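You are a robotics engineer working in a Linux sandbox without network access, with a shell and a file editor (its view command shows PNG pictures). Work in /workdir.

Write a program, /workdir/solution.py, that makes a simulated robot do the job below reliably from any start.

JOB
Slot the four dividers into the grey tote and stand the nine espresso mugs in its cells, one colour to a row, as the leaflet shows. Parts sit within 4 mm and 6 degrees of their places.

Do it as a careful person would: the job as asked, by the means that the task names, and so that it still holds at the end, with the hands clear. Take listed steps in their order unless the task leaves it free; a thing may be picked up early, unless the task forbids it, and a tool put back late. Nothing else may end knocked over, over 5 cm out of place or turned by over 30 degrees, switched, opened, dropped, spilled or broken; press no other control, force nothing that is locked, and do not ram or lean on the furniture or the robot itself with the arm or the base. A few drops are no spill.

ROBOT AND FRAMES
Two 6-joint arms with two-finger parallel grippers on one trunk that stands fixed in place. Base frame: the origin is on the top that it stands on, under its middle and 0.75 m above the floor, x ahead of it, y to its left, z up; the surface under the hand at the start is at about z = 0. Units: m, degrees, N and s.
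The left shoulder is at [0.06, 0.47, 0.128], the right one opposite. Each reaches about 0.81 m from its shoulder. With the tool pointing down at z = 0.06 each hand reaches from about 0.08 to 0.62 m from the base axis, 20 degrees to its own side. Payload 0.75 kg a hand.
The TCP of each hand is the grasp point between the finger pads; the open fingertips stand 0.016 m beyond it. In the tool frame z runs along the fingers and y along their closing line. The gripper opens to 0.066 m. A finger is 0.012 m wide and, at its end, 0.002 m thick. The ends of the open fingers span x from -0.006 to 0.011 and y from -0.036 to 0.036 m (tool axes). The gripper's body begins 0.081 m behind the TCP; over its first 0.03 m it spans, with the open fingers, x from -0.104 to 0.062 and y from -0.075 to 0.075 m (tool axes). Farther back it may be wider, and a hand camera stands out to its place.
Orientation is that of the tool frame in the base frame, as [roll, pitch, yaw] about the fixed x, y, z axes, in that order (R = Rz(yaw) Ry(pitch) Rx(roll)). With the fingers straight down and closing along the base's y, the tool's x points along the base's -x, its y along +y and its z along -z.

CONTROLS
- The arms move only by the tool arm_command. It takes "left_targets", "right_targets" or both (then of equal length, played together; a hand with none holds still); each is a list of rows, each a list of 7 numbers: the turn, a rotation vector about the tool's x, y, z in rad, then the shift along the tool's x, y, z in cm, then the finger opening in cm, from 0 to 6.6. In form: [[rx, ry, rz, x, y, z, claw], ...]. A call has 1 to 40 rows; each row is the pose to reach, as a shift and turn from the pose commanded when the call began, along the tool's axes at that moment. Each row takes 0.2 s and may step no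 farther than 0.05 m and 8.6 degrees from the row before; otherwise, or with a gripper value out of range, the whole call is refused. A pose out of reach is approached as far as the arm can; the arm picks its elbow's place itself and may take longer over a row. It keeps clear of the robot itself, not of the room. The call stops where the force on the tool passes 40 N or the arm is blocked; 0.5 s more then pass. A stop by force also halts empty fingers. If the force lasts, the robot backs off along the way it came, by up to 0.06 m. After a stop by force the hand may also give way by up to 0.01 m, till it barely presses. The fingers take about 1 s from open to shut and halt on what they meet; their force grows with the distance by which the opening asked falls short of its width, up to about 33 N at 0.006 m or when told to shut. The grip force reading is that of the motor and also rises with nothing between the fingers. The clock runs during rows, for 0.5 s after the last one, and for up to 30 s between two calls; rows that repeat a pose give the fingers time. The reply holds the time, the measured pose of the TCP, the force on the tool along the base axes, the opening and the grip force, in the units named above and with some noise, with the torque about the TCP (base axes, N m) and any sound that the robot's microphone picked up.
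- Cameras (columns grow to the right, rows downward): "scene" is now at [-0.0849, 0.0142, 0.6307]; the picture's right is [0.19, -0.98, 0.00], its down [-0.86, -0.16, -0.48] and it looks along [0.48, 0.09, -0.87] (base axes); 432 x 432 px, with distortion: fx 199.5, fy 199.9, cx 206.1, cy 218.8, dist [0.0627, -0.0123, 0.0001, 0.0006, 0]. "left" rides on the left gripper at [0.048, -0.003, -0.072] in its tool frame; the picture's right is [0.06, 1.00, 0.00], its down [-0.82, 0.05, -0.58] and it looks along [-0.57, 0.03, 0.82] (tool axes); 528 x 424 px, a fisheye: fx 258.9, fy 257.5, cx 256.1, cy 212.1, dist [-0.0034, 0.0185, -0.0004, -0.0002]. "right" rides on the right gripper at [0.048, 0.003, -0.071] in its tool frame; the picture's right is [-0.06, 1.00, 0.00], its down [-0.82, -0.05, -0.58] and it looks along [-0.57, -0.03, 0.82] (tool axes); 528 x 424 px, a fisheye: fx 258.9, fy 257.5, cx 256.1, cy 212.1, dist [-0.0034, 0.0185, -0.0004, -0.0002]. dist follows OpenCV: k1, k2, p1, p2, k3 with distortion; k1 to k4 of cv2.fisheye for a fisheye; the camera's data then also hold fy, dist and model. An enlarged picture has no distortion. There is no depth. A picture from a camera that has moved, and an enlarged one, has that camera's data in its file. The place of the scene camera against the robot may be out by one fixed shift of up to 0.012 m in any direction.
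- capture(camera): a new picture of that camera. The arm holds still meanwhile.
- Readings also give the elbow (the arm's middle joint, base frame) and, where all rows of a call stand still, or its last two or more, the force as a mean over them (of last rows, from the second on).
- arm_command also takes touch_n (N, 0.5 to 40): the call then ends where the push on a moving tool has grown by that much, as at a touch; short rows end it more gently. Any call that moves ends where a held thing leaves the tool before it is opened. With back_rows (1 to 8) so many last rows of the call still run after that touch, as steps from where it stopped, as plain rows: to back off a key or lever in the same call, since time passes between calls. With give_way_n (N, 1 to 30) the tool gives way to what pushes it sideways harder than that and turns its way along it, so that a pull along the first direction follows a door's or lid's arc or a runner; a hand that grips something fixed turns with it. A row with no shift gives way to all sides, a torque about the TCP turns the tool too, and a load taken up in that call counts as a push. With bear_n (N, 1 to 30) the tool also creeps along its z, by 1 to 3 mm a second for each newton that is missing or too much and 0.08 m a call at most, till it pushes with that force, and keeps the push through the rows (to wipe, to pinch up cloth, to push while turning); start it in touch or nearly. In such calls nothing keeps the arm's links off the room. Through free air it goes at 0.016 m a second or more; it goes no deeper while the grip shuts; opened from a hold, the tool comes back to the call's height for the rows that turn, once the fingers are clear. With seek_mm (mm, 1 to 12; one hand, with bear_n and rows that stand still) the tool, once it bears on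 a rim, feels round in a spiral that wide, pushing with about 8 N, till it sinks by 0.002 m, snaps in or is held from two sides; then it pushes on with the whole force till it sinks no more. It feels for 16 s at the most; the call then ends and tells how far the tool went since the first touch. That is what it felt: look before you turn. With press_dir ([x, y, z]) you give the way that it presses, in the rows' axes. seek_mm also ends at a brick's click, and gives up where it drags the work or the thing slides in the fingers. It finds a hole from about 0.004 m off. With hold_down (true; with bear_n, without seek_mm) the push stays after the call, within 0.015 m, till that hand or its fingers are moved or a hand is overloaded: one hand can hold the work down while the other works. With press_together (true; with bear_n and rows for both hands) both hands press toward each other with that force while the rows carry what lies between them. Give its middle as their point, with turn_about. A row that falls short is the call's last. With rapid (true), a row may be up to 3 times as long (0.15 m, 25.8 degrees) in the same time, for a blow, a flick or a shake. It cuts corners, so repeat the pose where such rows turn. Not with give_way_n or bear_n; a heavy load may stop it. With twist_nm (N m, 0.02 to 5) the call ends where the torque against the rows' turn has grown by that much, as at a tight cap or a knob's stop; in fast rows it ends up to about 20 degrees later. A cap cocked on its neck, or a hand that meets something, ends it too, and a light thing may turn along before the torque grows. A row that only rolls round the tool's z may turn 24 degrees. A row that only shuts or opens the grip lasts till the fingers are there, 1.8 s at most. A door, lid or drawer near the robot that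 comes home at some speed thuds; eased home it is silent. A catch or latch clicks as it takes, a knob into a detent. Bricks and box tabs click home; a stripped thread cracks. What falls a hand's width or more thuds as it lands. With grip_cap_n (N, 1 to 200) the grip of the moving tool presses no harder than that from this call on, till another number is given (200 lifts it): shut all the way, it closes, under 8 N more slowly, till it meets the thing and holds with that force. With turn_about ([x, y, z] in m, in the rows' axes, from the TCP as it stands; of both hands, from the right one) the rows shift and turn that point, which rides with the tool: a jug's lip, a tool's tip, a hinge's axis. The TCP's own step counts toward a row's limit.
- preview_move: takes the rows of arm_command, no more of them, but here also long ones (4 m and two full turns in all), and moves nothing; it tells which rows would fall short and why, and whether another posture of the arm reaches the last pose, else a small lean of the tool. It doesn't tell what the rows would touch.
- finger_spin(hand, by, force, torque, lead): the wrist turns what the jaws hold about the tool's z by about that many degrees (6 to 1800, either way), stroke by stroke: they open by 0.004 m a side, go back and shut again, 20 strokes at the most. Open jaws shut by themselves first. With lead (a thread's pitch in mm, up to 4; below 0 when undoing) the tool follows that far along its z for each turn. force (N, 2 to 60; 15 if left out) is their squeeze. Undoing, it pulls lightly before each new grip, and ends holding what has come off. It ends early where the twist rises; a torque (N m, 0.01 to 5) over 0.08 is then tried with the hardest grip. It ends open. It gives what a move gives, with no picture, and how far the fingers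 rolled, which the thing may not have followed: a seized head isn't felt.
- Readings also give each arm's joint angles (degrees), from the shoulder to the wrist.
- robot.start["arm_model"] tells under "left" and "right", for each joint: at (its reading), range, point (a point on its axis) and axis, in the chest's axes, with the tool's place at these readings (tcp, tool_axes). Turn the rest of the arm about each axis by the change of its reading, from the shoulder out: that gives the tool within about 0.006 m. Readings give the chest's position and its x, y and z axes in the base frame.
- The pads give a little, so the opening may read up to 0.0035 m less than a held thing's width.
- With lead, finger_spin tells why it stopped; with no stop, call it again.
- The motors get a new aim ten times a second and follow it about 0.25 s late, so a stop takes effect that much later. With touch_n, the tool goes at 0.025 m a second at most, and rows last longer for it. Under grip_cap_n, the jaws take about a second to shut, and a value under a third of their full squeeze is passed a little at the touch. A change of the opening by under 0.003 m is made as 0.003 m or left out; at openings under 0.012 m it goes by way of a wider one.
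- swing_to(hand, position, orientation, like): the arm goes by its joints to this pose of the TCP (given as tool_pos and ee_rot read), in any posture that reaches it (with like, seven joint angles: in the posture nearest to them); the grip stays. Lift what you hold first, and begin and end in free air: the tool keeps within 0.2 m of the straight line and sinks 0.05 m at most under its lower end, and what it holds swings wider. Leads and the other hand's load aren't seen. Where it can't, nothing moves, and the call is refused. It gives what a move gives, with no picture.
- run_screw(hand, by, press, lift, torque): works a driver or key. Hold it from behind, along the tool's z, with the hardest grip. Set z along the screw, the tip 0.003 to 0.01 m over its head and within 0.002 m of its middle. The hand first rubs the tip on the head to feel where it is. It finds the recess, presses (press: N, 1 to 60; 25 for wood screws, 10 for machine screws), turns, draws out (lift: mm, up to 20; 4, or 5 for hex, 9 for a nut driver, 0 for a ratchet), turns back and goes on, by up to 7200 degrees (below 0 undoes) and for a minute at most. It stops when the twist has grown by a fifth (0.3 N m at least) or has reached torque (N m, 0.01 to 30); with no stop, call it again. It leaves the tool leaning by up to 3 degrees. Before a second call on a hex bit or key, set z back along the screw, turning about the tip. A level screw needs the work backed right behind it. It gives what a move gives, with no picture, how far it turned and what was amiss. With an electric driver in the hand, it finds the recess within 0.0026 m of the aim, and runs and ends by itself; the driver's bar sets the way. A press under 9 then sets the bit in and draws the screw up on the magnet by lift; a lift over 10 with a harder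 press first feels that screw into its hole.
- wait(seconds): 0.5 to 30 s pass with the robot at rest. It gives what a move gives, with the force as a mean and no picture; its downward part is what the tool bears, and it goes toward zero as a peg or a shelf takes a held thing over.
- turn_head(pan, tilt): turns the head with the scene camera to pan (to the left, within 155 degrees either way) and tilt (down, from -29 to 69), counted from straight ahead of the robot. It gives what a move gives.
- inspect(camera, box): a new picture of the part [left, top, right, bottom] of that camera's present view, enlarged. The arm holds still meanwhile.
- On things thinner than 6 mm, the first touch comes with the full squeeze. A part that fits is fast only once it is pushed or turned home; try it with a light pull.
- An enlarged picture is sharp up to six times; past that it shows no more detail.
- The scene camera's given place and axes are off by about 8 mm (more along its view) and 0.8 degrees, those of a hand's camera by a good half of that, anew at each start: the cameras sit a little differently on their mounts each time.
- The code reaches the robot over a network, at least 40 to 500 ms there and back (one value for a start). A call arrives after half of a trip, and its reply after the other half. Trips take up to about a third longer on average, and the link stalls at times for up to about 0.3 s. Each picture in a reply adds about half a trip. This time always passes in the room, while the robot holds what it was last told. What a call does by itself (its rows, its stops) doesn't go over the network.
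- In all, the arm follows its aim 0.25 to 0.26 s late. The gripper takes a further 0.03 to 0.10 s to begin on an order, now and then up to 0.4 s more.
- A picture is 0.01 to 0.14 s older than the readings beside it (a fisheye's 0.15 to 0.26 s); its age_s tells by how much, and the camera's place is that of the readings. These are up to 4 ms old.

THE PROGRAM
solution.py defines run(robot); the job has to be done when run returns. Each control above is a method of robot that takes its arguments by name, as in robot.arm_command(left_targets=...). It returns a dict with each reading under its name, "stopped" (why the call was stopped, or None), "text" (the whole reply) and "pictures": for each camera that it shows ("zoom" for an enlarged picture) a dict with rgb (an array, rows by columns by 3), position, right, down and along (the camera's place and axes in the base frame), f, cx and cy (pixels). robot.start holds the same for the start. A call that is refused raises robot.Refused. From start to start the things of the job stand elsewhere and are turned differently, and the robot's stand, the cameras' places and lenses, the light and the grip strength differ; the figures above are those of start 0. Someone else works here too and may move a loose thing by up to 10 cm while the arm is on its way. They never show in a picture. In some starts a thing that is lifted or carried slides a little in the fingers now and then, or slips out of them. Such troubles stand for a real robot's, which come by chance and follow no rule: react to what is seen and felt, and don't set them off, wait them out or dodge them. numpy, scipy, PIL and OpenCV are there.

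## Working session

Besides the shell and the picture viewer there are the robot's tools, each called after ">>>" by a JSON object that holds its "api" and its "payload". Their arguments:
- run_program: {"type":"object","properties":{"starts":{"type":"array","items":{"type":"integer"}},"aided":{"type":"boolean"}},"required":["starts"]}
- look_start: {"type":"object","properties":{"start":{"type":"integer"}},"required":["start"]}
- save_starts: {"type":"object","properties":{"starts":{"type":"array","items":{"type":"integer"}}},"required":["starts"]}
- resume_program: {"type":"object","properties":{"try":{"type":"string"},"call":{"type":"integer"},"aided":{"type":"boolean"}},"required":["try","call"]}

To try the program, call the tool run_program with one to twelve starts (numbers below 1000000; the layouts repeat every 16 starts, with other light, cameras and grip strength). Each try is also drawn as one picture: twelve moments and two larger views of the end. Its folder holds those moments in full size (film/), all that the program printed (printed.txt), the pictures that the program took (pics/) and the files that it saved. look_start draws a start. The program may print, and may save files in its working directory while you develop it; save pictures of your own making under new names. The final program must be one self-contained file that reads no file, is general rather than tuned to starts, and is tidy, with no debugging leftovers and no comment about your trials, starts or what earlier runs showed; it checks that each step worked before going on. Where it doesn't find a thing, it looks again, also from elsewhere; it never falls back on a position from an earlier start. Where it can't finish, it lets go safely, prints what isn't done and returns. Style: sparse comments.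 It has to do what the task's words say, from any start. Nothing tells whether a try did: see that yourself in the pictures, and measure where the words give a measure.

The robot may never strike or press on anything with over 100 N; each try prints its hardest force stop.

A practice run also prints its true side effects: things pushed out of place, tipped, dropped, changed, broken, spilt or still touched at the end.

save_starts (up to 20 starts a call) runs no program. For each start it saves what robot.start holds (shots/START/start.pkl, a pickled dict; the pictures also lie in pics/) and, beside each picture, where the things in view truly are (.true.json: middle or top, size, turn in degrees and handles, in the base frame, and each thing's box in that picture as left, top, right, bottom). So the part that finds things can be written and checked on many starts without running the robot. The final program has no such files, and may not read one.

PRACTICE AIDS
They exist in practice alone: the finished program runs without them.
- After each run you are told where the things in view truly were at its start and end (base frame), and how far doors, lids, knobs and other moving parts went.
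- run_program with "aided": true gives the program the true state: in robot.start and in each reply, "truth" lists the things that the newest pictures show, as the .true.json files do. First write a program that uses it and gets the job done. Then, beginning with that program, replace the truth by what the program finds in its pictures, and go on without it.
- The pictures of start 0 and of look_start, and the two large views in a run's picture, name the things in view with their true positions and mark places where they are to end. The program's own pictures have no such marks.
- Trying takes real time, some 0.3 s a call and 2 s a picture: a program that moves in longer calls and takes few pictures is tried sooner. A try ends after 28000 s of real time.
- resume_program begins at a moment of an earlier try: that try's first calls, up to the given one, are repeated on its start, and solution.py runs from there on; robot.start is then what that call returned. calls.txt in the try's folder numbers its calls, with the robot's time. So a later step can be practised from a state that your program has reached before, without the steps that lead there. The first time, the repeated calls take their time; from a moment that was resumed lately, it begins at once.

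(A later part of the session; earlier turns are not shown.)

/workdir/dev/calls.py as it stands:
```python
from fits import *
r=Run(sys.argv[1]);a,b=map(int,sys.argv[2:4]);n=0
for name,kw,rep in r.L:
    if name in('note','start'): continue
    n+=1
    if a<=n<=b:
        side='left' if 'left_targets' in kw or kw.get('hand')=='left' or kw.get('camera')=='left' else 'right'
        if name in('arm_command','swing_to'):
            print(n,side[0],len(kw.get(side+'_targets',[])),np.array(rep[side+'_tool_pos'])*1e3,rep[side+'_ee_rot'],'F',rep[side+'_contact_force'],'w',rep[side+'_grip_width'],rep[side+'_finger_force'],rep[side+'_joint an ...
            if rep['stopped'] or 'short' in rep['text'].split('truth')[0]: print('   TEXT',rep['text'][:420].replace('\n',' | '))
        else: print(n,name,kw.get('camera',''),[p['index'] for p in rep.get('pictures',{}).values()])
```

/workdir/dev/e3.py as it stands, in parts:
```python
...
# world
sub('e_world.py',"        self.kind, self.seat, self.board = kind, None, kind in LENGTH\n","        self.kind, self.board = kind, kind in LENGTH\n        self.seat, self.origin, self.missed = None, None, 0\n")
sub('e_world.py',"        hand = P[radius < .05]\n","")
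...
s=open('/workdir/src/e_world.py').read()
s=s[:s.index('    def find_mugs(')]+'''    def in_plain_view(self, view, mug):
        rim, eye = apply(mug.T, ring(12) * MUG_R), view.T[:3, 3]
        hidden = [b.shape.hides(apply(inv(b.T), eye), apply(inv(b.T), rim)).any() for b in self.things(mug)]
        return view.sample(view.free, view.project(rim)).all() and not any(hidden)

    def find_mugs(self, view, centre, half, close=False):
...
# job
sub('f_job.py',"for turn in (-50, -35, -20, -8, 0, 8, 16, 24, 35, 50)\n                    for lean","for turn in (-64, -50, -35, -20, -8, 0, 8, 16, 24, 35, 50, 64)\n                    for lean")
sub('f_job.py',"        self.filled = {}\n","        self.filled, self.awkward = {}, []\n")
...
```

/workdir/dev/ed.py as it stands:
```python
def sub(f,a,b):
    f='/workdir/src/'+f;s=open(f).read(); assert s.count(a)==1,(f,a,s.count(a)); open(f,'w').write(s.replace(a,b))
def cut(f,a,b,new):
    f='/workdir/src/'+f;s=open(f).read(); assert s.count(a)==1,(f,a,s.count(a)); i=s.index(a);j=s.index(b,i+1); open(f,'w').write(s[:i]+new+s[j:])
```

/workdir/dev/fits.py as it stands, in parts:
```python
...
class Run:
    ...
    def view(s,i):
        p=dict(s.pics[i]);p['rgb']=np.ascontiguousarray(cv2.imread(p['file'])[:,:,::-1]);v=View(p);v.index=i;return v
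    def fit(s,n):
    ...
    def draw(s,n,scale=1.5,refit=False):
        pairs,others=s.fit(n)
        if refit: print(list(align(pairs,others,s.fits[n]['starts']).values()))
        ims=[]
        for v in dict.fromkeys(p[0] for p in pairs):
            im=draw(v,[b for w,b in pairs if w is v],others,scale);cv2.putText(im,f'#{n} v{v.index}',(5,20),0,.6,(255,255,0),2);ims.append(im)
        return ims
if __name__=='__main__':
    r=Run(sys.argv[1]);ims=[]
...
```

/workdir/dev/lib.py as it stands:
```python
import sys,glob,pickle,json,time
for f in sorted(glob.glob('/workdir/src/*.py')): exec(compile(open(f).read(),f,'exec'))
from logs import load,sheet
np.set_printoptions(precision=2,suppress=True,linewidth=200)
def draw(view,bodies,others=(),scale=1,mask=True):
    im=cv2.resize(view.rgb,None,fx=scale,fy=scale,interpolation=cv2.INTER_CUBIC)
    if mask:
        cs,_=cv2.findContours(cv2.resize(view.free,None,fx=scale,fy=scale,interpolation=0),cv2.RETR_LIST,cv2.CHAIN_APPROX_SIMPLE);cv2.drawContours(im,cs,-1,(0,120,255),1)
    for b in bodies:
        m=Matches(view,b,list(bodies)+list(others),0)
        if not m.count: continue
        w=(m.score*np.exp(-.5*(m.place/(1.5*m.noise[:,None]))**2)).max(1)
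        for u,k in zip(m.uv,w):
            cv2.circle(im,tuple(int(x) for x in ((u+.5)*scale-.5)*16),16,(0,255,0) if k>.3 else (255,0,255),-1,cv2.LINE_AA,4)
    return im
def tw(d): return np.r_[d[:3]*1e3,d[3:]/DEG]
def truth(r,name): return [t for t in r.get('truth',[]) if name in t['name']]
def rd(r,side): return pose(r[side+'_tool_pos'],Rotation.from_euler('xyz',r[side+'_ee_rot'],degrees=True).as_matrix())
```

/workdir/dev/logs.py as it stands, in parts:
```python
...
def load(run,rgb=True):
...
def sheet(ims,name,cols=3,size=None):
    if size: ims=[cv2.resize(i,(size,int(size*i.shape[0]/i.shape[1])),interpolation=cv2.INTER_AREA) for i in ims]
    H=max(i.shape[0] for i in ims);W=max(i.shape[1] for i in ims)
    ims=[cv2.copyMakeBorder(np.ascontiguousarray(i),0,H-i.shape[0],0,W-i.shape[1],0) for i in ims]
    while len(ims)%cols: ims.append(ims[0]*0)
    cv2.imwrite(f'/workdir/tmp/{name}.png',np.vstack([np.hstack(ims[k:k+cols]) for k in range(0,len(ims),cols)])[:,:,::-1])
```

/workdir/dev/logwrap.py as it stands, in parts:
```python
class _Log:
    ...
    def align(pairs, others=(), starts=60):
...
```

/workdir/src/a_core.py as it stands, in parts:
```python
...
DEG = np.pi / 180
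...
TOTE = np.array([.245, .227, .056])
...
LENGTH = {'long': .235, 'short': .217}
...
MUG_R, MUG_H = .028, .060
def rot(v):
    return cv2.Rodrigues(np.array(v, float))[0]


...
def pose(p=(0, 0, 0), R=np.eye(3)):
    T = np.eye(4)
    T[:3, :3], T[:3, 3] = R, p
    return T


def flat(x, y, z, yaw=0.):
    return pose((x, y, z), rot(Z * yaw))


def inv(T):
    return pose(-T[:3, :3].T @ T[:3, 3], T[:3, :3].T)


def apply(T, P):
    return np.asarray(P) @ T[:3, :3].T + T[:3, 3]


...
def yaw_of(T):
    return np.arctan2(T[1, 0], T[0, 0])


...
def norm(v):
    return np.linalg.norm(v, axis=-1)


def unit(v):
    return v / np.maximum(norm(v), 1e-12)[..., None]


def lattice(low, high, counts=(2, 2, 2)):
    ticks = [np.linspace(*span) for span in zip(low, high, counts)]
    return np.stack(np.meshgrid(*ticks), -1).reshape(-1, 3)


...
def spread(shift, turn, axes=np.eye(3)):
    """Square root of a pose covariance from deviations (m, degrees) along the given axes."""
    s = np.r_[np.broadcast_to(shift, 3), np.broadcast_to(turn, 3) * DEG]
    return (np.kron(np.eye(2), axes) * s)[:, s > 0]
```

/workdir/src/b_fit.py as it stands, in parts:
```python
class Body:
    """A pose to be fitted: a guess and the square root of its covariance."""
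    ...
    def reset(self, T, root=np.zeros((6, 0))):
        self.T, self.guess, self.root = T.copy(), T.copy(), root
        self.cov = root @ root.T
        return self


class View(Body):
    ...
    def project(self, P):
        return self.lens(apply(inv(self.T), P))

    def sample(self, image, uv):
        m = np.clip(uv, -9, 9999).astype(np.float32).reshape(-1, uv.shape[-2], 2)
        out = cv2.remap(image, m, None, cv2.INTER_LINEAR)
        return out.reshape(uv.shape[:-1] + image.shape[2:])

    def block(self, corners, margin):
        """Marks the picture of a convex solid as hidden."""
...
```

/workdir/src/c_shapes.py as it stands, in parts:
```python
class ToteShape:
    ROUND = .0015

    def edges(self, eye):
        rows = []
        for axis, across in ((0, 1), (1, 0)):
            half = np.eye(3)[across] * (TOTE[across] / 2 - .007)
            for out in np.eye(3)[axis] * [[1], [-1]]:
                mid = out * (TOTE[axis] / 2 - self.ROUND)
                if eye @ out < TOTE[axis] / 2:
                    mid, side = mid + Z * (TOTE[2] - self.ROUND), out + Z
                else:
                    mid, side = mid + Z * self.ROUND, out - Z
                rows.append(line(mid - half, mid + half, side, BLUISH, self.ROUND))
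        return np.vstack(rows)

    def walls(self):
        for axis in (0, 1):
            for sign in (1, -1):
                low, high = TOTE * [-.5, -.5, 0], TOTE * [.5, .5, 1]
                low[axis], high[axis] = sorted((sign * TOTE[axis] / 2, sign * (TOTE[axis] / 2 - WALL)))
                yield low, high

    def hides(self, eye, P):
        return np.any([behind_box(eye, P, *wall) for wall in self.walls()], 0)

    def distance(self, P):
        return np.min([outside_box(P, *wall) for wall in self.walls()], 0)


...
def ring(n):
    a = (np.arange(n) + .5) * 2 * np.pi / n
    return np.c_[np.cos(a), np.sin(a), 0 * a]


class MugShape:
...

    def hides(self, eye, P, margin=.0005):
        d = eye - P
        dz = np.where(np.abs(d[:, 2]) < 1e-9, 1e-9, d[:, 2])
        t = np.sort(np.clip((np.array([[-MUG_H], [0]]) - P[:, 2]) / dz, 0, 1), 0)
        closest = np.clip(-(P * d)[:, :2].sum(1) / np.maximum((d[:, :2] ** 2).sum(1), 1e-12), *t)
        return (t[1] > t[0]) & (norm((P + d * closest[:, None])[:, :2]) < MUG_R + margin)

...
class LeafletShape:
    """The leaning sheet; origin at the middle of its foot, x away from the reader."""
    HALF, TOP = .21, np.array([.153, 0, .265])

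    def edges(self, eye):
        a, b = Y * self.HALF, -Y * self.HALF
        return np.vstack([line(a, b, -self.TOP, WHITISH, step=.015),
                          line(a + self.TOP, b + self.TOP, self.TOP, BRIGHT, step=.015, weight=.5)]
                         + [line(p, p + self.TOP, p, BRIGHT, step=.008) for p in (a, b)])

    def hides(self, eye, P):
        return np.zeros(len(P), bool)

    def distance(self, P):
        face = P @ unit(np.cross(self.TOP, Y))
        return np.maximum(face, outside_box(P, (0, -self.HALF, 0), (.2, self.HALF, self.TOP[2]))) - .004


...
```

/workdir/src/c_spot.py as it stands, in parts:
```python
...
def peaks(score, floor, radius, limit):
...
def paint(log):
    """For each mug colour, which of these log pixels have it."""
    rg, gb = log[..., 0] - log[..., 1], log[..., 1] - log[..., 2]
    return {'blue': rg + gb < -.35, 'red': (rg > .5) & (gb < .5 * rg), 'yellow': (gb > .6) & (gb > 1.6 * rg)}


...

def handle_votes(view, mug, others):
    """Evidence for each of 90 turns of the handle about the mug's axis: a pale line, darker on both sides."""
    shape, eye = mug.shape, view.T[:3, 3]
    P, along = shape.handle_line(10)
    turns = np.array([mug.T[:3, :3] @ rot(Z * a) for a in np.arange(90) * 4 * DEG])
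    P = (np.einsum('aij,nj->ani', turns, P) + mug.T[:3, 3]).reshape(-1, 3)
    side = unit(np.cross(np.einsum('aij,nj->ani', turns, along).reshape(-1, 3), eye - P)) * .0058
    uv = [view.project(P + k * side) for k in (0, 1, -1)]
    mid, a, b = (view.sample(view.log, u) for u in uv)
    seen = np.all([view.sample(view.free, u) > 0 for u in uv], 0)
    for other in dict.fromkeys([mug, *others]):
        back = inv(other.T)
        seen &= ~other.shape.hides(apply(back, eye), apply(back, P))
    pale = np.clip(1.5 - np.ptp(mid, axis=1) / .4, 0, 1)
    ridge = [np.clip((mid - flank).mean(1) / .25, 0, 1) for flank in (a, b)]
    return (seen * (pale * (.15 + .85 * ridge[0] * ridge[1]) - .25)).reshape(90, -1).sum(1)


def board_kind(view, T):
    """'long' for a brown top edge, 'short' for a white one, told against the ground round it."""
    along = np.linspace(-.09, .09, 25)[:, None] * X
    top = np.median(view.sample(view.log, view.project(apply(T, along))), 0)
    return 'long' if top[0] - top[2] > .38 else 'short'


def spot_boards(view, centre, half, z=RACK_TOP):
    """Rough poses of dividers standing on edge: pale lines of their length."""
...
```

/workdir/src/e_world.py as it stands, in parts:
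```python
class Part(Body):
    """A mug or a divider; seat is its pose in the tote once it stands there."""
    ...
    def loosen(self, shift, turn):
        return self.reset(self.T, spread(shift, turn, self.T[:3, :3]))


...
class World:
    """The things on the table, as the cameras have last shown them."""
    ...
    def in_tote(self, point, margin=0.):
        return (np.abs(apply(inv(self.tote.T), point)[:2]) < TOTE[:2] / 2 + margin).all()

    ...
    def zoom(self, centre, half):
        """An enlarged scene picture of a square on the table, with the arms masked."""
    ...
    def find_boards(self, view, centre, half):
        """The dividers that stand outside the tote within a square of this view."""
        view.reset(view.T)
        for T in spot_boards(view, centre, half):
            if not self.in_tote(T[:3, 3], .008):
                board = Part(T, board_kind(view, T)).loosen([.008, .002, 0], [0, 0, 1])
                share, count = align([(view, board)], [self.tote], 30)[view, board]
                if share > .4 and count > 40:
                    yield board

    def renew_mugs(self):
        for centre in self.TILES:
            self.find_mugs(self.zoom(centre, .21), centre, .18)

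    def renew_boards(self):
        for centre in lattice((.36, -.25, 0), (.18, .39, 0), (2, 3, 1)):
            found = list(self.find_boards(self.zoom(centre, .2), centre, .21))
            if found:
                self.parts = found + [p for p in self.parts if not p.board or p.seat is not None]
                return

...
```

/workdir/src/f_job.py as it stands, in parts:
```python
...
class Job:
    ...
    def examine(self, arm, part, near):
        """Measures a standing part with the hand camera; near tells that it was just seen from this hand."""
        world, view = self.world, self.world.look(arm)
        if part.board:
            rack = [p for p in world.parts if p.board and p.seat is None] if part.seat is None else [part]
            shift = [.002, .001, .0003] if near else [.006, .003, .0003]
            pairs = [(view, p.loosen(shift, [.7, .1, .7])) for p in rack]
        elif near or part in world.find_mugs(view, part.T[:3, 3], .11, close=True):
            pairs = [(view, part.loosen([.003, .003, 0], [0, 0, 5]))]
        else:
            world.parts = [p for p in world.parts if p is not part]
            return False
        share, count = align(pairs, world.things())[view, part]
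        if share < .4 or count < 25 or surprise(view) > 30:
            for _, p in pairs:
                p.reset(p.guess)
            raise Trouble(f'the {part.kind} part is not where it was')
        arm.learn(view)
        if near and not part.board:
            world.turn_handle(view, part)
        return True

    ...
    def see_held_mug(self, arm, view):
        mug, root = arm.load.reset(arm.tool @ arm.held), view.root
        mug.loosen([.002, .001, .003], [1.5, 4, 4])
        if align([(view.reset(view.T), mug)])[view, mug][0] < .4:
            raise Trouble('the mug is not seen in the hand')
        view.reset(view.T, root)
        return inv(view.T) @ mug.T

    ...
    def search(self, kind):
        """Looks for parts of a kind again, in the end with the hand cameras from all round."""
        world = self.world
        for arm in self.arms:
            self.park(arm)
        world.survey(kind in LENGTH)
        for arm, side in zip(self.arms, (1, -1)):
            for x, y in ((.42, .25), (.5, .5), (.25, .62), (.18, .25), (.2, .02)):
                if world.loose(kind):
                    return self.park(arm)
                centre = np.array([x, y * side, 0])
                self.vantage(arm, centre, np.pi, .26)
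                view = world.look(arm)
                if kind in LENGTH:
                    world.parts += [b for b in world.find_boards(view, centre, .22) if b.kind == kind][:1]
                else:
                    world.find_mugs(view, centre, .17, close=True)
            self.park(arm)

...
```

View /workdir/tmp/a.png

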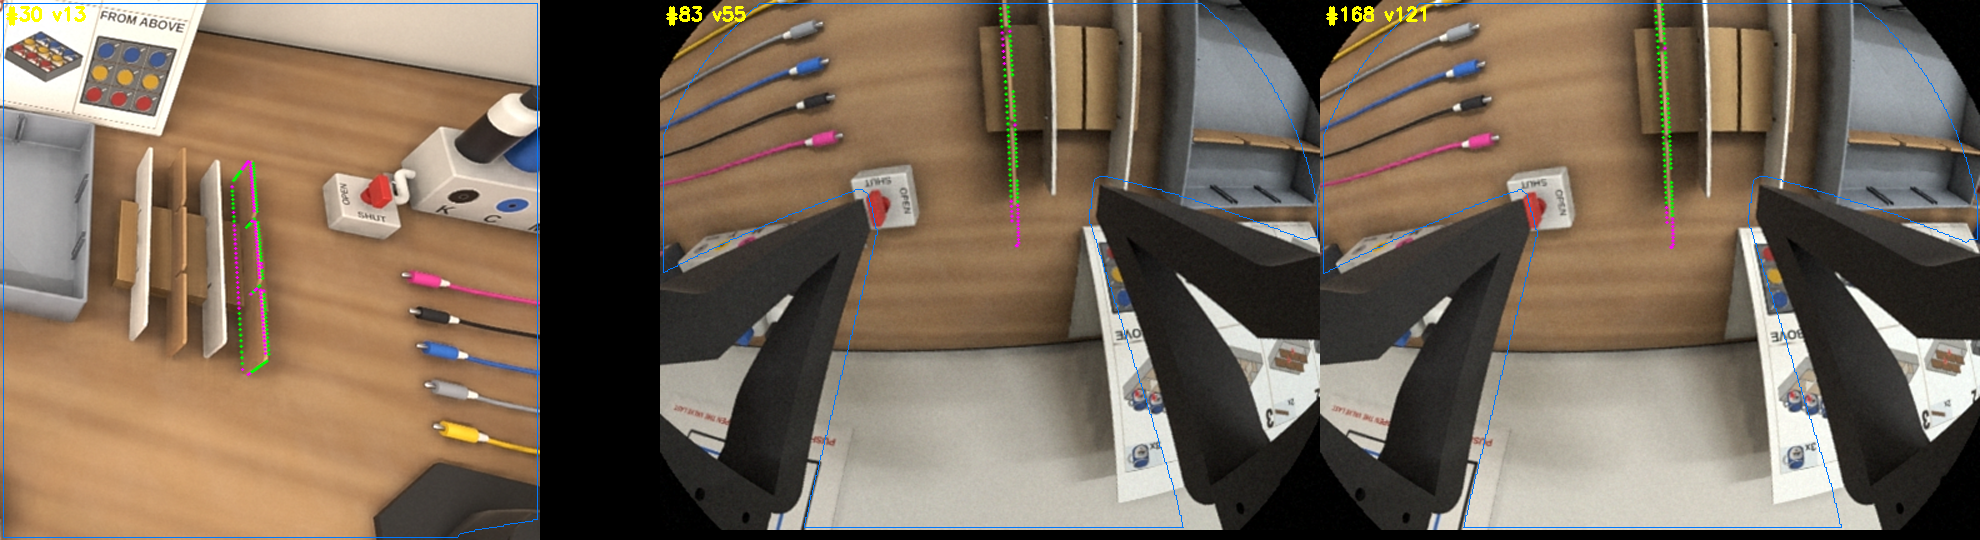

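```bash
cd /workdir/dev && python3 - <<'EOF'
from ed import *
cut('e_world.py','''            if not self.in_tote(T[:3, 3], .008):
                board = Part(T,''','''    def renew_mugs''','''            if self.in_tote(T[:3, 3], .008):
                continue
            fits = []
            for shift in np.arange(-3, 4) * .014:
                board = Part(T @ pose(X * shift), board_kind(view, T)).loosen([.005, .002, 0], [0, 0, 1])
                share, count = align([(view, board)], [self.tote], 15)[view, board]
                fits.append((share * min(1, count / 60), board))
            share, board = max(fits, key=lambda fit: fit[0])
            if share > .32:
                yield board

''')
EOF
cat > t32.py <<'EOF'
from fits import *
for run in sorted(glob.glob('../runs/01[45]_*')):
    r=Run(run);done=set()
    for n,f in r.fits.items():
        if f['who']!='find_boards': continue
        o=f['objs'][f['pairs'][0][0]]
        if o['index'] in done or (done and r.pics[o['index']].get('model')!='fisheye'): continue
        done.add(o['index'])
        pairs,others=r.fit(n);v=pairs[0][0]
        w=World.__new__(World);w.tote=[b for b in others if isinstance(b.shape,ToteShape)][0]
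        uv=np.array(v.rgb.shape[1::-1])/2;ray=v.T[:3,:3]@np.r_[(uv-v.centre)/v.focal,1];c=v.T[:3,3]+ray*(.035-v.T[2,3])/ray[2]
        t0=time.time();out=[]
        for b in w.find_boards(v,c,.21):
            out.append('%s(%.0f,%.0f,%.0f)%.2f'%(b.kind[0],*b.T[:2,3]*1e3,yaw_of(b.T)/DEG,align([(v,b.reset(b.T))],[w.tote],3)[v,b][0]))
        print(run[-11:],o['index'],'H' if v.fisheye else 'S',*out,'%.0fs'%(time.time()-t0))
EOF
python3 t32.py; grep -n "TROUBLE" ../runs/015_start2/out.txt | head -3;  grep -n "TROUBLE" ../runs/015_start14/out.txt | head -3
```

```text
/014_start0 13 S s(376,-271,-0)0.81 s(377,-199,-0)0.82 l(376,-307,-0)0.53 l(376,-235,-0)0.55 1s
/014_start1 13 S s(391,-251,1)0.82 s(389,-180,1)0.82 l(392,-287,1)0.49 l(390,-216,1)0.53 1s
014_start12 13 S s(389,-279,-1)0.81 l(389,-316,-1)0.50 s(389,-207,-1)0.78 l(390,-243,-1)0.53 s(510,-109,-90)0.34 1s
/014_start5 13 S s(390,-278,-1)0.80 s(392,-207,-1)0.78 l(388,-243,-1)0.43 l(387,-315,-1)0.40 1s
015_start10 13 S s(332,-326,-1)0.82 s(333,-254,-1)0.83 l(332,-361,-1)0.51 l(333,-290,-1)0.52 1s
015_start11 13 S s(373,-278,-0)0.70 s(378,-206,-1)0.71 l(374,-242,-0)0.51 l(373,-313,-1)0.48 1s
015_start13 13 S s(377,-288,-1)0.81 s(378,-216,-1)0.82 l(379,-324,-1)0.48 l(378,-252,-1)0.56 1s
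015_start14 13 S s(376,-203,-0)0.77 s(376,-275,-0)0.76 l(377,-311,-0)0.44 l(377,-239,-0)0.50 1s
015_start15 13 S s(339,-333,-1)0.79 s(341,-261,-1)0.81 l(340,-297,-2)0.47 l(338,-368,-2)0.47 s(535,-298,-20)0.53 1s
/015_start2 13 S s(404,-305,0)0.79 s(404,-233,1)0.82 l(405,-341,0)0.50 l(404,-269,0)0.54 s(535,-129,-93)0.32 1s
/015_start3 13 S s(393,-272,0)0.80 s(392,-200,0)0.79 l(396,-236,0)0.53 l(396,-307,-0)0.49 2s
/015_start4 13 S s(337,-325,-1)0.80 s(335,-253,-0)0.80 l(335,-289,-0)0.49 l(337,-360,-1)0.46 1s
/015_start6 13 S s(337,-228,-0)0.73 l(334,-264,0)0.40 l(333,-192,0)0.48 s(332,-156,0)0.70 1s
/015_start6 50 H 1s
/015_start6 55 H l(380,-263,0)0.52 s(342,-228,0)0.56 s(332,-156,0)0.77 s(600,-150,18)0.40 1s
/015_start6 116 H 1s
/015_start6 119 H s(432,307,-15)0.35 1s
/015_start6 121 H l(364,-264,0)0.65 s(370,-229,1)0.52 s(332,-158,0)0.78 s(601,-152,17)0.39 1s
/015_start7 13 S s(390,-276,-0)0.81 s(390,-204,-0)0.83 l(390,-240,-0)0.53 l(391,-312,-0)0.48 1s
/015_start8 13 S s(390,-210,-1)0.82 s(392,-282,-1)0.82 l(393,-246,-1)0.50 l(389,-318,-1)0.46 1s
/015_start9 13 S s(330,-334,-1)0.77 s(328,-262,-1)0.75 l(326,-369,-1)0.44 l(327,-298,-1)0.49 1s
308:TROUBLE [537] left arm: stopped in row 10 (left hand): the held thing left the tool; the commanded pose is now the measured one
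398:TROUBLE [741] no red part is to be seen
409:TROUBLE [790] no red part is to be seen
335:TROUBLE [696] left arm: stopped in row 11 (left hand): the held thing left the tool; the commanded pose is now the measured one
428:TROUBLE [890] no red part is to be seen
436:TROUBLE [939] no red part is to be seen
```

```bash
cd /workdir/dev && python3 - <<'EOF'
from ed import *
cut('e_world.py','''        view.reset(view.T)
        for T in spot_boards(view, centre, half):''','''    def renew_mugs''','''        def fit(T):
            board = Part(T, board_kind(view, T)).loosen([.008, .002, 0], [0, 0, 1])
            share, count = align([(view, board)], [self.tote], 30)[view, board]
            return share * min(1, count / 60) / (.7 if board.kind == 'long' else 1), board

        view.reset(view.T)
        rough = [T for T in spot_boards(view, centre, half) if not self.in_tote(T[:3, 3], .008)]
        share, best = max(map(fit, rough), key=lambda f: f[0], default=(0, None))
        if share < .6:
            return []
        offsets = [inv(best.T) @ T for T in rough]
        rack = [fit(best.T @ pose(Y * D[1, 3])) for D in offsets
                if abs(D[1, 0]) < .1 and abs(D[0, 3]) < .1 and abs(D[1, 3]) < .13]
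        return [board for share, board in rack if share > .43]

''')
sub('e_world.py','''"""The dividers that stand outside the tote within a square of this view."""''','''"""The dividers that stand side by side in their rack within a square of this view."""''')
sub('e_world.py','found = list(self.find_boards(self.zoom(centre, .2), centre, .21))','found = self.find_boards(self.zoom(centre, .2), centre, .21)')
sub('f_job.py','for x, y in ((.42, .25), (.5, .5), (.25, .62), (.18, .25), (.2, .02)):','for x, y in ((.34, .26), (.5, .2), (.5, .5), (.25, .62), (.18, .25), (.2, .02)):')
EOF
python3 t32.py
```

```text
/014_start0 13 S s(376,-271,-0)0.81 s(377,-200,-0)0.81 l(377,-307,-0)0.53 l(377,-235,-0)0.54 1s
/014_start1 13 S s(391,-251,1)0.82 s(389,-180,1)0.82 l(392,-287,1)0.49 l(390,-216,1)0.53 1s
014_start12 13 S s(389,-279,-1)0.81 l(389,-316,-1)0.50 s(389,-207,-1)0.78 l(390,-243,-1)0.53 1s
/014_start5 13 S s(387,-278,-1)0.78 s(387,-207,-1)0.77 l(388,-243,-1)0.43 l(387,-315,-1)0.40 1s
015_start10 13 S s(332,-326,-1)0.82 s(333,-254,-1)0.83 l(332,-361,-1)0.51 l(333,-290,-1)0.52 1s
015_start11 13 S s(373,-278,-0)0.70 s(374,-206,-0)0.70 l(374,-242,-0)0.51 l(373,-313,-1)0.48 1s
015_start13 13 S s(377,-288,-1)0.81 s(378,-216,-1)0.82 l(380,-324,-1)0.48 l(378,-252,-1)0.56 1s
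015_start14 13 S s(376,-203,-0)0.77 s(376,-275,-0)0.76 l(377,-311,-0)0.44 l(377,-239,-0)0.50 1s
015_start15 13 S s(339,-333,-1)0.79 s(341,-261,-1)0.81 l(340,-297,-2)0.46 l(339,-368,-2)0.45 1s
/015_start2 13 S s(404,-305,0)0.79 s(403,-233,1)0.82 l(405,-341,0)0.50 l(404,-269,0)0.54 1s
/015_start3 13 S s(393,-272,0)0.80 s(392,-200,0)0.79 l(396,-236,0)0.53 l(396,-307,-0)0.49 1s
/015_start4 13 S s(334,-325,-0)0.79 s(335,-253,-0)0.80 l(335,-289,-0)0.49 l(337,-360,-1)0.46 1s
/015_start6 13 S s(333,-228,0)0.71 l(334,-264,0)0.40 l(333,-192,0)0.48 s(332,-156,0)0.70 1s
/015_start6 50 H 1s
/015_start6 55 H s(300,-228,0)0.63 s(304,-157,0)0.61 1s
/015_start6 116 H 1s
/015_start6 119 H 1s
/015_start6 121 H l(404,-264,0)0.51 s(402,-157,1)0.70 1s
/015_start7 13 S s(390,-276,-0)0.81 s(390,-204,-0)0.83 l(390,-240,-0)0.53 l(391,-312,-0)0.48 1s
/015_start8 13 S s(390,-210,-1)0.82 s(389,-282,-1)0.80 l(390,-246,-1)0.50 l(389,-318,-1)0.46 1s
/015_start9 13 S s(327,-333,-1)0.74 s(328,-262,-1)0.75 l(327,-369,-1)0.44 l(327,-298,-1)0.49 1s
```

```bash
cd /workdir/dev && sed -n 304,330p ../runs/015_start2/out.txt | cut -c1-220; python3 calls.py 015_start2 535 600 | cut -c1-100 | grep -v "^[0-9]* [lr] "
```

```text
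[525 t=643] fetch left red 
    #323 examine v232:r77/100 | v232(0.7 0.1) red(0.4 0.2)
  approach [ 0.1 -0.4 -0.1 -0.3  0.1  0.1]
    #324 examine v233:r80/101 | v233(0.2 0.1) red(0.3 0.9)
TROUBLE [537] left arm: stopped in row 10 (left hand): the held thing left the tool; the commanded pose is now the measured one
left arm: stopped in row 10 (left hand): the held thing left the tool; the commanded pose is now the measured one
[537 t=674] clear_hands
[545 t=686] survey False
    #325 tote_at_rest v234:T79/146 | Tote(0.9 0.0)
  parts r(493,129,-176) r(417,268,-121) r(279,272,88)
    #347 tote_at_rest v242:T79/146 | Tote(0.9 0.0)
[560 t=686] PLAN red 0 [278.6 271.9] 88 left turn 0 lean 0 shift -3 stage [190.   0.] 2.9s
[560 t=686] fetch left red 
    #364 examine v249:r74/100 | v249(1.8 0.1) red(0.6 0.3)
  approach [-0.3  0.2  0.7 -0.1  0.1  0.2]
    #365 examine v250:r83/99 | v250(0.2 0.0) red(0.5 0.1)
  approach [-0.4 -0.3  0.2  0.1  0.   0.2]
    #366 examine v251:r82/101 | v251(0.0 0.0) red(0.1 0.0)
[573 t=712] set_down left 
    #367 see_held_mug v252:r87/80 | red(1.5 0.2)
    #368 tote_at_rest v253:T72/83 | Tote(1.0 0.0)
[590 t=729] PLAN red 0 [190.7   0. ] -180 right turn 16 lean 0 shift -3 final 2.5s
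[592 t=739] fetch right red 
    #374 examine v260:r76/101 | v260(0.4 0.1) red(0.2 0.4)
  approach [ 2.2  0.4  0.3 -0.3 -0.2 -0.3]
    #375 examine v261:r79/101 | v261(0.3 0.1) red(0.4 0.3)
  approach [ 1.5  0.   0.  -0.3 -0.2 -0.3]
   TEXT clock: 674.4 | left_tool_pos: [0.3932, 0.2444, 0.1412] | left_ee_rot: [-178.9, -0.5, -121.5]
546 inspect scene [234]
547 capture scene [235]
548 inspect scene [236]
549 inspect scene [237]
550 inspect scene [238]
551 inspect scene [239]
552 inspect scene [240]
553 inspect scene [241]
554 inspect scene [242]
555 inspect scene [243]
556 inspect scene [244]
557 inspect scene [245]
558 inspect scene [246]
559 inspect scene [247]
560 inspect scene [248]
563 capture left [249]
566 capture left [250]
569 capture left [251]
576 capture left [252]
584 inspect scene [253]
585 inspect scene [254]
586 inspect scene [255]
587 inspect scene [256]
588 inspect scene [257]
589 inspect scene [258]
590 inspect scene [259]
595 capture right [260]
598 capture right [261]
```

```bash
cd /workdir/dev && cat > t33.py <<'EOF'
from fits import *
def views(run,first,target,last=10**9):
    r=Run(run);out=[];seen=set()
    for n,f in r.fits.items():
        if f['who'] not in('find_mugs','examine'): continue
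        o=f['objs'][f['pairs'][0][0]]
        if not first<=o['index']<=last: continue
        key=(tuple(np.round(o['T'][:3,3],2)),r.pics[o['index']]['f']//50,r.pics[o['index']]['cx']//30)
        if key in seen: continue
        seen.add(key)
        pairs,others=r.fit(n);v=pairs[0][0];v.reset(v.T)
        uv=v.project(np.array([target]))
        if v.sample(v.free,uv)[0] and (target-v.T[:3,3])@v.T[:3,2]>0: out.append(v)
    return r,out
CASES=(('015_start2',236,np.array([.487,.222,.028])),('015_start14',290,np.array([.442,.132,.028])))
if __name__=='__main__':
  ims=[]
  for run,first,t in CASES:
    r,vs=views(run,first,t);print(run,[v.index for v in vs])
    for v in vs[:8]:
        uv=v.project(np.array([t]))[0];s=int(.07*v.focal[0]/norm(t-v.T[:3,3]))
        im=cv2.resize(cv2.getRectSubPix(v.rgb,(2*s,2*s),tuple(map(float,uv))),(240,240),interpolation=cv2.INTER_CUBIC);cv2.putText(im,f'{v.index} '+str(np.round((v.T[:3,3]-t)*100).astype(int)),(2,12),0,.45,(0,255,0),1);ims.append(im)
    while len(ims)%8: ims.append(ims[0]*0)
  sheet(ims,'a',8)
EOF
python3 t33.py
```

```text
015_start2 [236, 238, 239, 249, 249, 250, 260, 261, 280, 281, 321, 354, 387]
015_start14 [291, 293, 296, 307, 315, 347, 411, 411, 442, 443, 499, 503, 504, 536, 537, 603, 660, 693, 742, 743, 752, 753, 863, 1103]
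```

View /workdir/tmp/a.png

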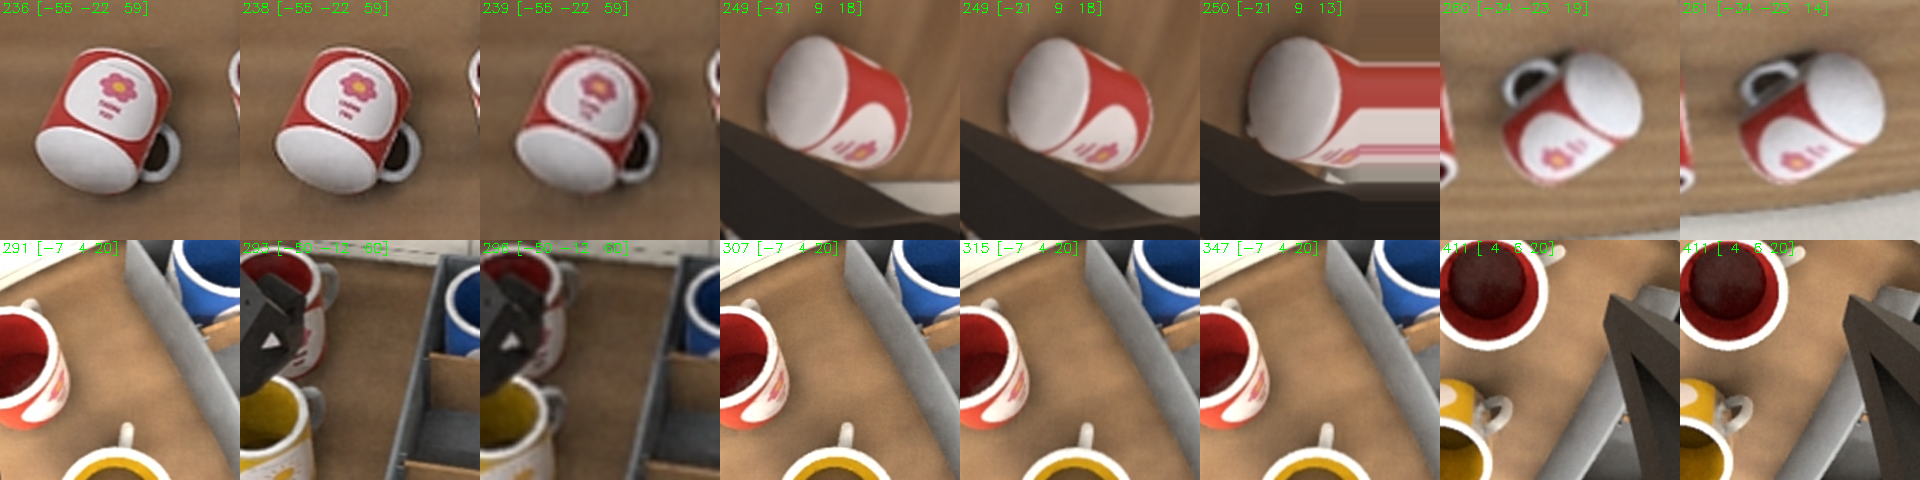

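```bash
cd /workdir/dev && python3 - <<'EOF'
from lib import *
ims=[]
for i in range(16):
    tr=json.load(open(f'../shots/{i}/pics/000_scene.true.json'))['things']
    M=np.array([t['centre'] for t in tr if 'mug' in t['name']])
    o=[t for t in tr if not any(k in t['name'] for k in('mug','divider','tote','leaflet'))]
    print(i,'; '.join('%s(%.0f,%.0f) h%.0f d%.0f'%(t['name'][:16],t['centre'][0]*100,t['centre'][1]*100,t['size'][2]*100,100*norm((M-t['centre'])[:,:2]).min()) for t in o if t['centre'][1]>-.1 and 'size' in t))
    ims.append(cv2.imread(f'../shots/{i}/pics/000_scene.png')[40:340,:,::-1])
sheet(ims,'a',4)
EOF
```

```text
0 
1 
2 
3 
4 
5 
6 
7 address label(28,68) h0 d24
8 
9 
10 
11 
12 
13 
14 
15 
```

View /workdir/tmp/a.png

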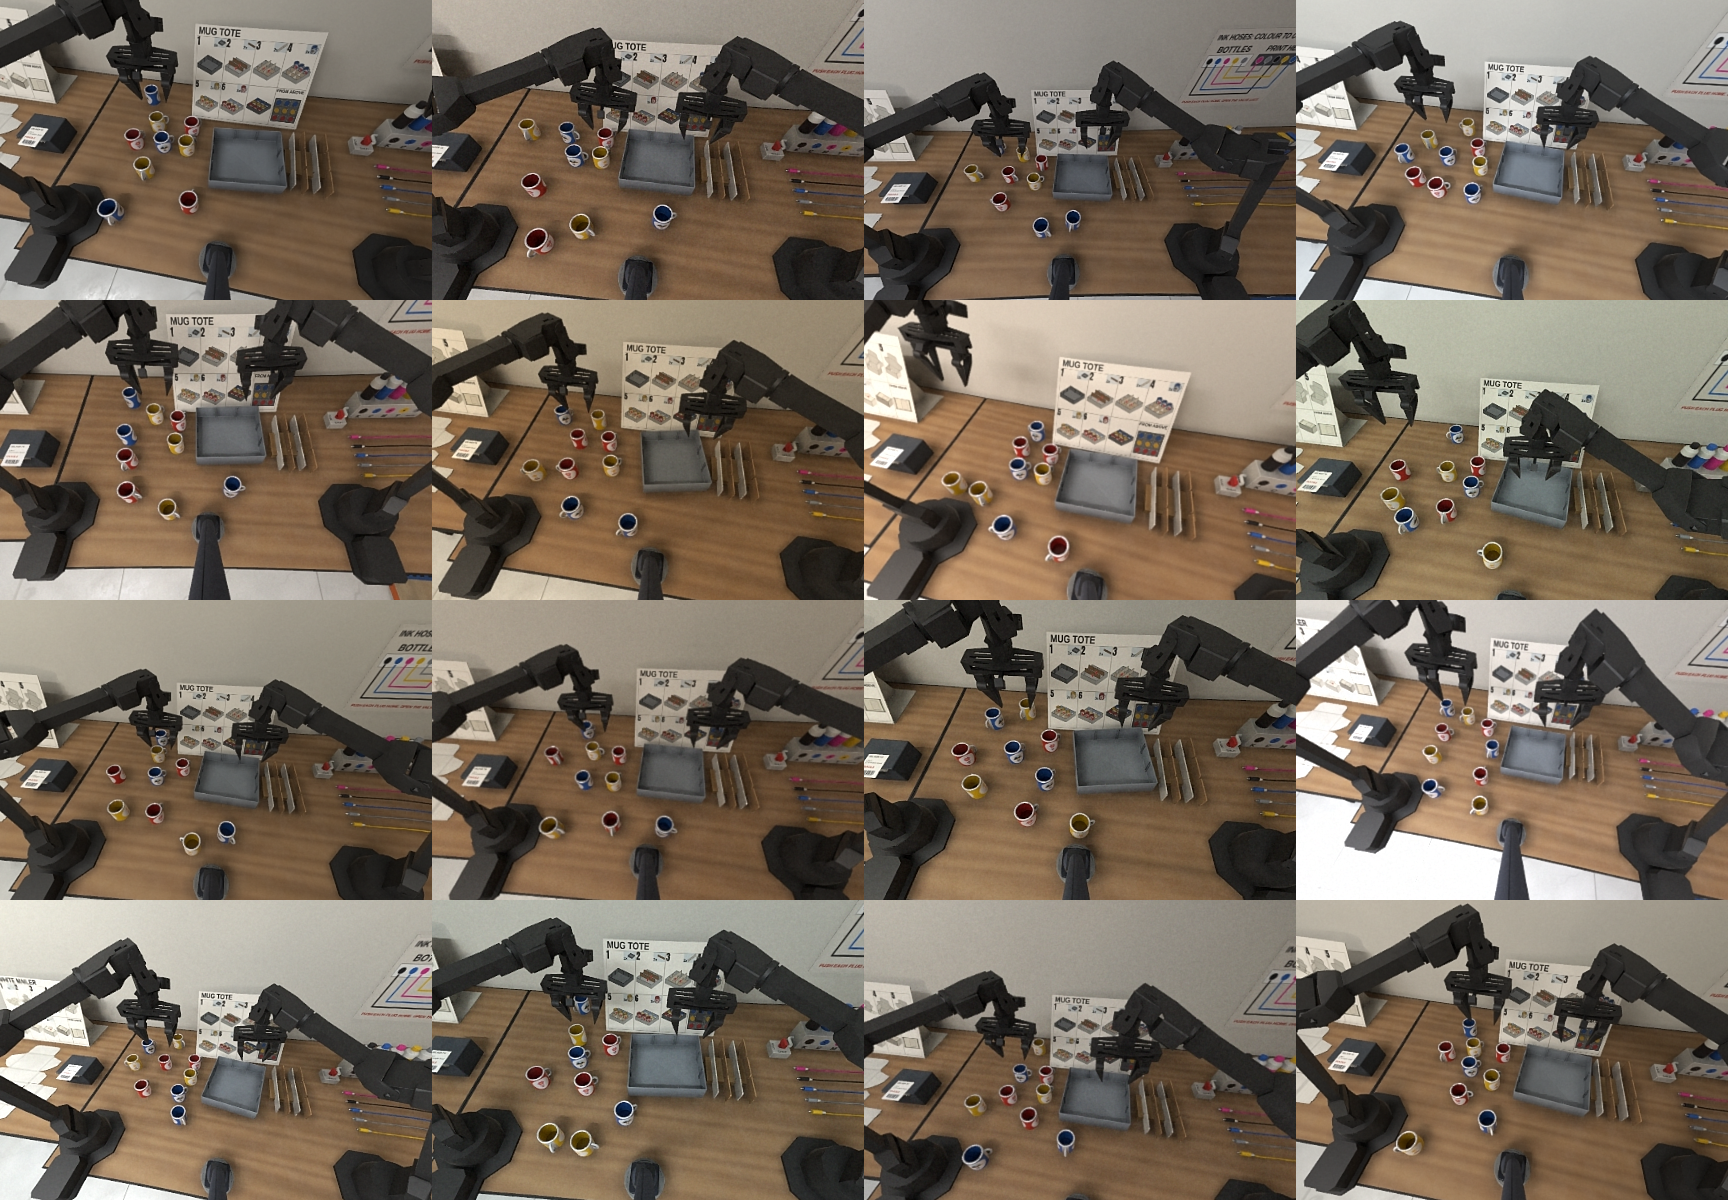

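```bash
cd /workdir/dev && python3 - <<'EOF'
from ed import *
sub('c_shapes.py','''class ToteShape:
    ROUND = .0015
''','''class ToteShape:
    ROUND = .0015
    hull = lattice(TOTE * [-.5, -.5, 0], TOTE * [.5, .5, 1])
''')
sub('c_shapes.py','''    HALF, TOP = .21, np.array([.153, 0, .265])
''','''    HALF, TOP = .21, np.array([.153, 0, .265])
    hull = np.array([Y * HALF, -Y * HALF, TOP + Y * HALF, TOP - Y * HALF])
''')
sub('c_shapes.py','''    def hides(self, eye, P, margin=.0005):''','''    def paintwork(self):
        """Points on the mug, their normals, and whether each is coloured rather than white."""
        out, depth = np.repeat(ring(36), 9, 0), np.tile(np.linspace(.005, .052, 9), 36)
        turn = np.arccos(out[:, 0]) / DEG
        oval = np.hypot((turn - 101) / 57, (depth - .028) / .025)
        coloured = (turn > 27) & (oval > 1.08)
        plain = coloured | (turn < 17) | (np.abs(oval - .78) < .12)
        faces = [(r, 0, 1, True) for r in (.012, .019)] + [(.026, 0, 1, False)]
        faces += [(r, -MUG_H, -1, False) for r in (.01, .018, .024)]
        parts = [((out * MUG_R - Z * depth[:, None])[plain], out[plain], coloured[plain])]
        parts += [(ring(14) * r + Z * z, np.tile(Z * up, (14, 1)), [inside] * 14) for r, z, up, inside in faces]
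        return map(np.concatenate, zip(*parts))

    def hides(self, eye, P, margin=.0005):''')
sub('c_spot.py','''def handle_votes(''','''def lying(x, y, heading, side):
    """A mug on its side: its middle at x, y, its mouth towards the heading, its handle resting to one side."""
    return flat(x, y, MUG_R, heading) @ pose(X * MUG_H / 2, rot(Y * 90 * DEG) @ rot(Z * side * 60 * DEG))


def spot_fallen(views, colour, centre, half):
    """The pose of a mug lying on its side that best matches the paint in these views, and how well it does."""
    P, normal, coloured = MugShape().paintwork()
    hits = [np.dstack([paint(v.log)[colour], np.ptp(v.log, axis=2) < .3]) for v in views]
    votes = [cv2.GaussianBlur((2. * h - 1) * v.free[..., None], (0, 0), .8) for h, v in zip(hits, views)]

    def match(at, heading, side, shifts):
        T, total, count = lying(*at, heading, side), 0, 0
        points, facing = apply(T, P), normal @ T[:3, :3].T
        for view, vote in zip(views, votes):
            weight = (facing * unit(view.T[:3, 3] - points)).sum(1)
            seen = weight > .2
            found = view.sample(vote, view.project(shifts[:, None] + points[seen]))
            total = total + np.where(coloured[seen], found[..., 0], found[..., 1]) @ weight[seen]
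            count += weight[seen].sum()
        return total.max() / count, (*(at + shifts[total.argmax(), :2]), heading, side)

    grid = centre * [1, 1, 0] + lattice((-half, -half, .04), (half, half, .04), (60, 60, 1)).reshape(60, 60, 3)
    amount = sum(v.sample(h[..., 0] * np.float32(v.free), v.project(grid)) for h, v in zip(hits, views))
    rough, fine = (lattice((-r, -r, 0), (r, r, 0), (n, n, 1)) for r, n in ((.04, 17), (.006, 7)))
    found = [match(grid[at][:2], heading, side, rough)
             for at in peaks(cv2.GaussianBlur(amount, (0, 0), .6 / half), .04, int(1.2 / half), 3)
             for heading in np.arange(0, 360, 12) * DEG for side in (1, -1)]
    found = [match(np.array([x, y]), heading + turn * DEG, side, fine)
             for _, (x, y, heading, side) in sorted(found)[-8:] for turn in (-6, -3, 0, 3, 6)]
    share, best = max(found, default=(0, (0, 0, 0, 1)))
    return share, lying(*best)


def handle_votes(''')
EOF
cat > t34.py <<'EOF'
from t33 import *
ims=[]
for run,first,t in (CASES[0],('015_start14',412,CASES[1][2])):
    r,vs=views(run,first,t);done=set();print(run)
    for v in vs:
        if v.index in done: continue
        done.add(v.index)
        n=[n for n,f in r.fits.items() if f['objs'][f['pairs'][0][0]]['index']==v.index][0]
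        W=[kw for nm,kw,_ in r.L if nm=='note' and kw['name'] in('world','fit') and (kw['name']=='world' or kw['n']==n)]
        k=[i for i,x in enumerate(W) if x['name']=='fit'][0];W=W[k-1]
        v.block(apply(W['tote'],ToteShape.hull),1);v.block(apply(W['leaflet'],LeafletShape.hull),1)
        for kind,T,seat in W['parts']:
            if kind not in LENGTH and (seat is not None or kind!='red' or norm(T[:2,3]-t[:2])>.1) : v.block(apply(T,MugShape.hull),1)
        t0=time.time();s,T=spot_fallen([v],'red',t+[.03,-.05,0],.18);dt=time.time()-t0
        b=Body(T,spread([.003,.003,0],[0,0,5]),MugShape('rings','sides'));sh=align([(v,b)])[v,b]
        c=lambda T:np.r_[apply(T,-Z*.03)[:2]*1e3,np.arctan2(T[1,2],T[0,2])/DEG,T[2,1]]
        print(v.index,'%.2f'%s,c(T),'fit %.2f/%d'%sh,c(b.T),'%.1fs'%dt)
        uv=v.project(np.array([t]))[0]*2+.5;k=int(.07*v.focal[0]/norm(t-v.T[:3,3]))*2
        im=draw(v,[b],scale=2)
        P,N,C=MugShape().paintwork();Pw=apply(T,P);ok=((N@T[:3,:3].T)*unit(v.T[:3,3]-Pw)).sum(1)>.2
        for u,cc in zip(v.project(Pw)[ok],C[ok]): cv2.circle(im,tuple(int(x) for x in (u*2+.5)),1,(255,255,0) if cc else (0,0,255),-1)
        im=cv2.resize(cv2.getRectSubPix(im,(2*k,2*k),tuple(map(float,uv))),(260,260),interpolation=cv2.INTER_CUBIC);cv2.putText(im,f'{v.index} {s:.2f}',(2,14),0,.5,(0,255,0),1);ims.append(im)
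sheet(ims[:28],'a',7)
EOF
python3 t34.py
```

```text
015_start2
236 0.85 [483.64 229.97 -12.    -0.87] fit 0.59/89 [484.6  230.35  -8.68  -0.87] 0.4s
238 0.84 [483.64 229.07 -12.    -0.87] fit 0.56/89 [485.2  230.    -9.42  -0.87] 0.4s
239 0.72 [484.54 229.17 -12.    -0.87] fit 0.60/90 [485.81 229.25 -11.6   -0.87] 0.3s
249 0.90 [481.54 228.27 -15.    -0.87] fit 0.55/62 [482.09 227.87 -13.69  -0.87] 0.2s
250 0.81 [483.44 227.17 -18.    -0.87] fit 0.70/59 [484.9  229.43 -10.42  -0.87] 0.2s
260 0.80 [479.03 224.25 -12.    -0.87] fit 0.48/89 [477.93 229.8  -12.97  -0.87] 0.5s
261 0.80 [473.93 221.15  -9.    -0.87] fit 0.37/89 [474.5  217.22 -10.12  -0.87] 0.5s
280 0.94 [480.64 229.76  -9.    -0.87] fit 0.47/57 [479.39 230.73  -8.89  -0.87] 0.3s
281 0.51 [518.75 129.34  87.    -0.87] fit 0.30/46 [518.7  130.99  95.58  -0.87] 0.1s
321 0.66 [485.14 226.46  -9.    -0.87] fit 0.51/89 [486.87 227.54 -10.97  -0.87] 0.2s
354 0.68 [485.14 226.46  -9.    -0.87] fit 0.53/89 [486.3  227.78  -9.89  -0.87] 0.2s
387 0.65 [485.14 227.46  -9.    -0.87] fit 0.56/89 [486.99 227.93 -10.94  -0.87] 0.2s
015_start14
418 0.52 [ 437.93  132.76 -117.     -0.87] fit 0.53/90 [ 432.64  134.47 -114.4    -0.87] 0.2s
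421 0.42 [ 438.83  132.76 -117.     -0.87] fit 0.58/85 [ 432.55  134.74 -113.08   -0.87] 0.2s
442 0.37 [ 423.93  136.86 -108.      0.87] fit 0.61/43 [ 431.44  134.93 -116.75    0.87] 0.2s
443 0.29 [ 419.93  135.86 -108.      0.87] fit 0.73/24 [ 428.44  132.58 -119.85    0.87] 0.2s
499 0.60 [ 437.93  135.17 -111.     -0.87] fit 0.34/36 [ 443.13  132.77 -113.8    -0.87] 0.2s
503 0.44 [ 437.83  130.76 -120.     -0.87] fit 0.53/82 [ 432.98  132.66 -115.3    -0.87] 0.2s
504 0.00 [0.   0.   0.   0.87] fit 0.00/0 [0.   0.   0.   0.87] 0.0s
536 0.43 [ 438.83  130.76 -120.     -0.87] fit 0.52/84 [ 432.73  133.34 -113.89   -0.87] 0.2s
537 0.00 [0.   0.   0.   0.87] fit 0.00/0 [0.   0.   0.   0.87] 0.0s
603 0.00 [0.   0.   0.   0.87] fit 0.00/0 [0.   0.   0.   0.87] 0.0s
660 0.57 [ 431.03  139.17 -114.      0.87] fit 0.72/44 [ 430.86  135.08 -114.94    0.87] 0.2s
676 0.61 [426.03 134.17 -36.     0.87] fit 0.32/68 [422.71 136.54 -37.92   0.87] 0.2s
693 0.68 [436.03 133.07  66.     0.87] fit 0.85/38 [428.56 131.7   65.34   0.87] 0.2s
742 0.00 [0.   0.   0.   0.87] fit 0.00/0 [0.   0.   0.   0.87] 0.0s
743 0.00 [0.   0.   0.   0.87] fit 0.00/0 [0.   0.   0.   0.87] 0.0s
752 0.47 [ 427.93  134.97 -111.      0.87] fit 0.61/53 [ 432.48  132.97 -117.47    0.87] 0.2s
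753 0.37 [ 419.83  129.97 -117.      0.87] fit 0.71/36 [ 427.09  129.86 -121.21    0.87] 0.2s
863 0.59 [ 437.93  135.17 -111.     -0.87] fit 0.66/45 [ 431.96  133.27 -111.63   -0.87] 0.2s
1103 0.00 [0.   0.   0.   0.87] fit 0.00/0 [0.   0.   0.   0.87] 0.0s
```

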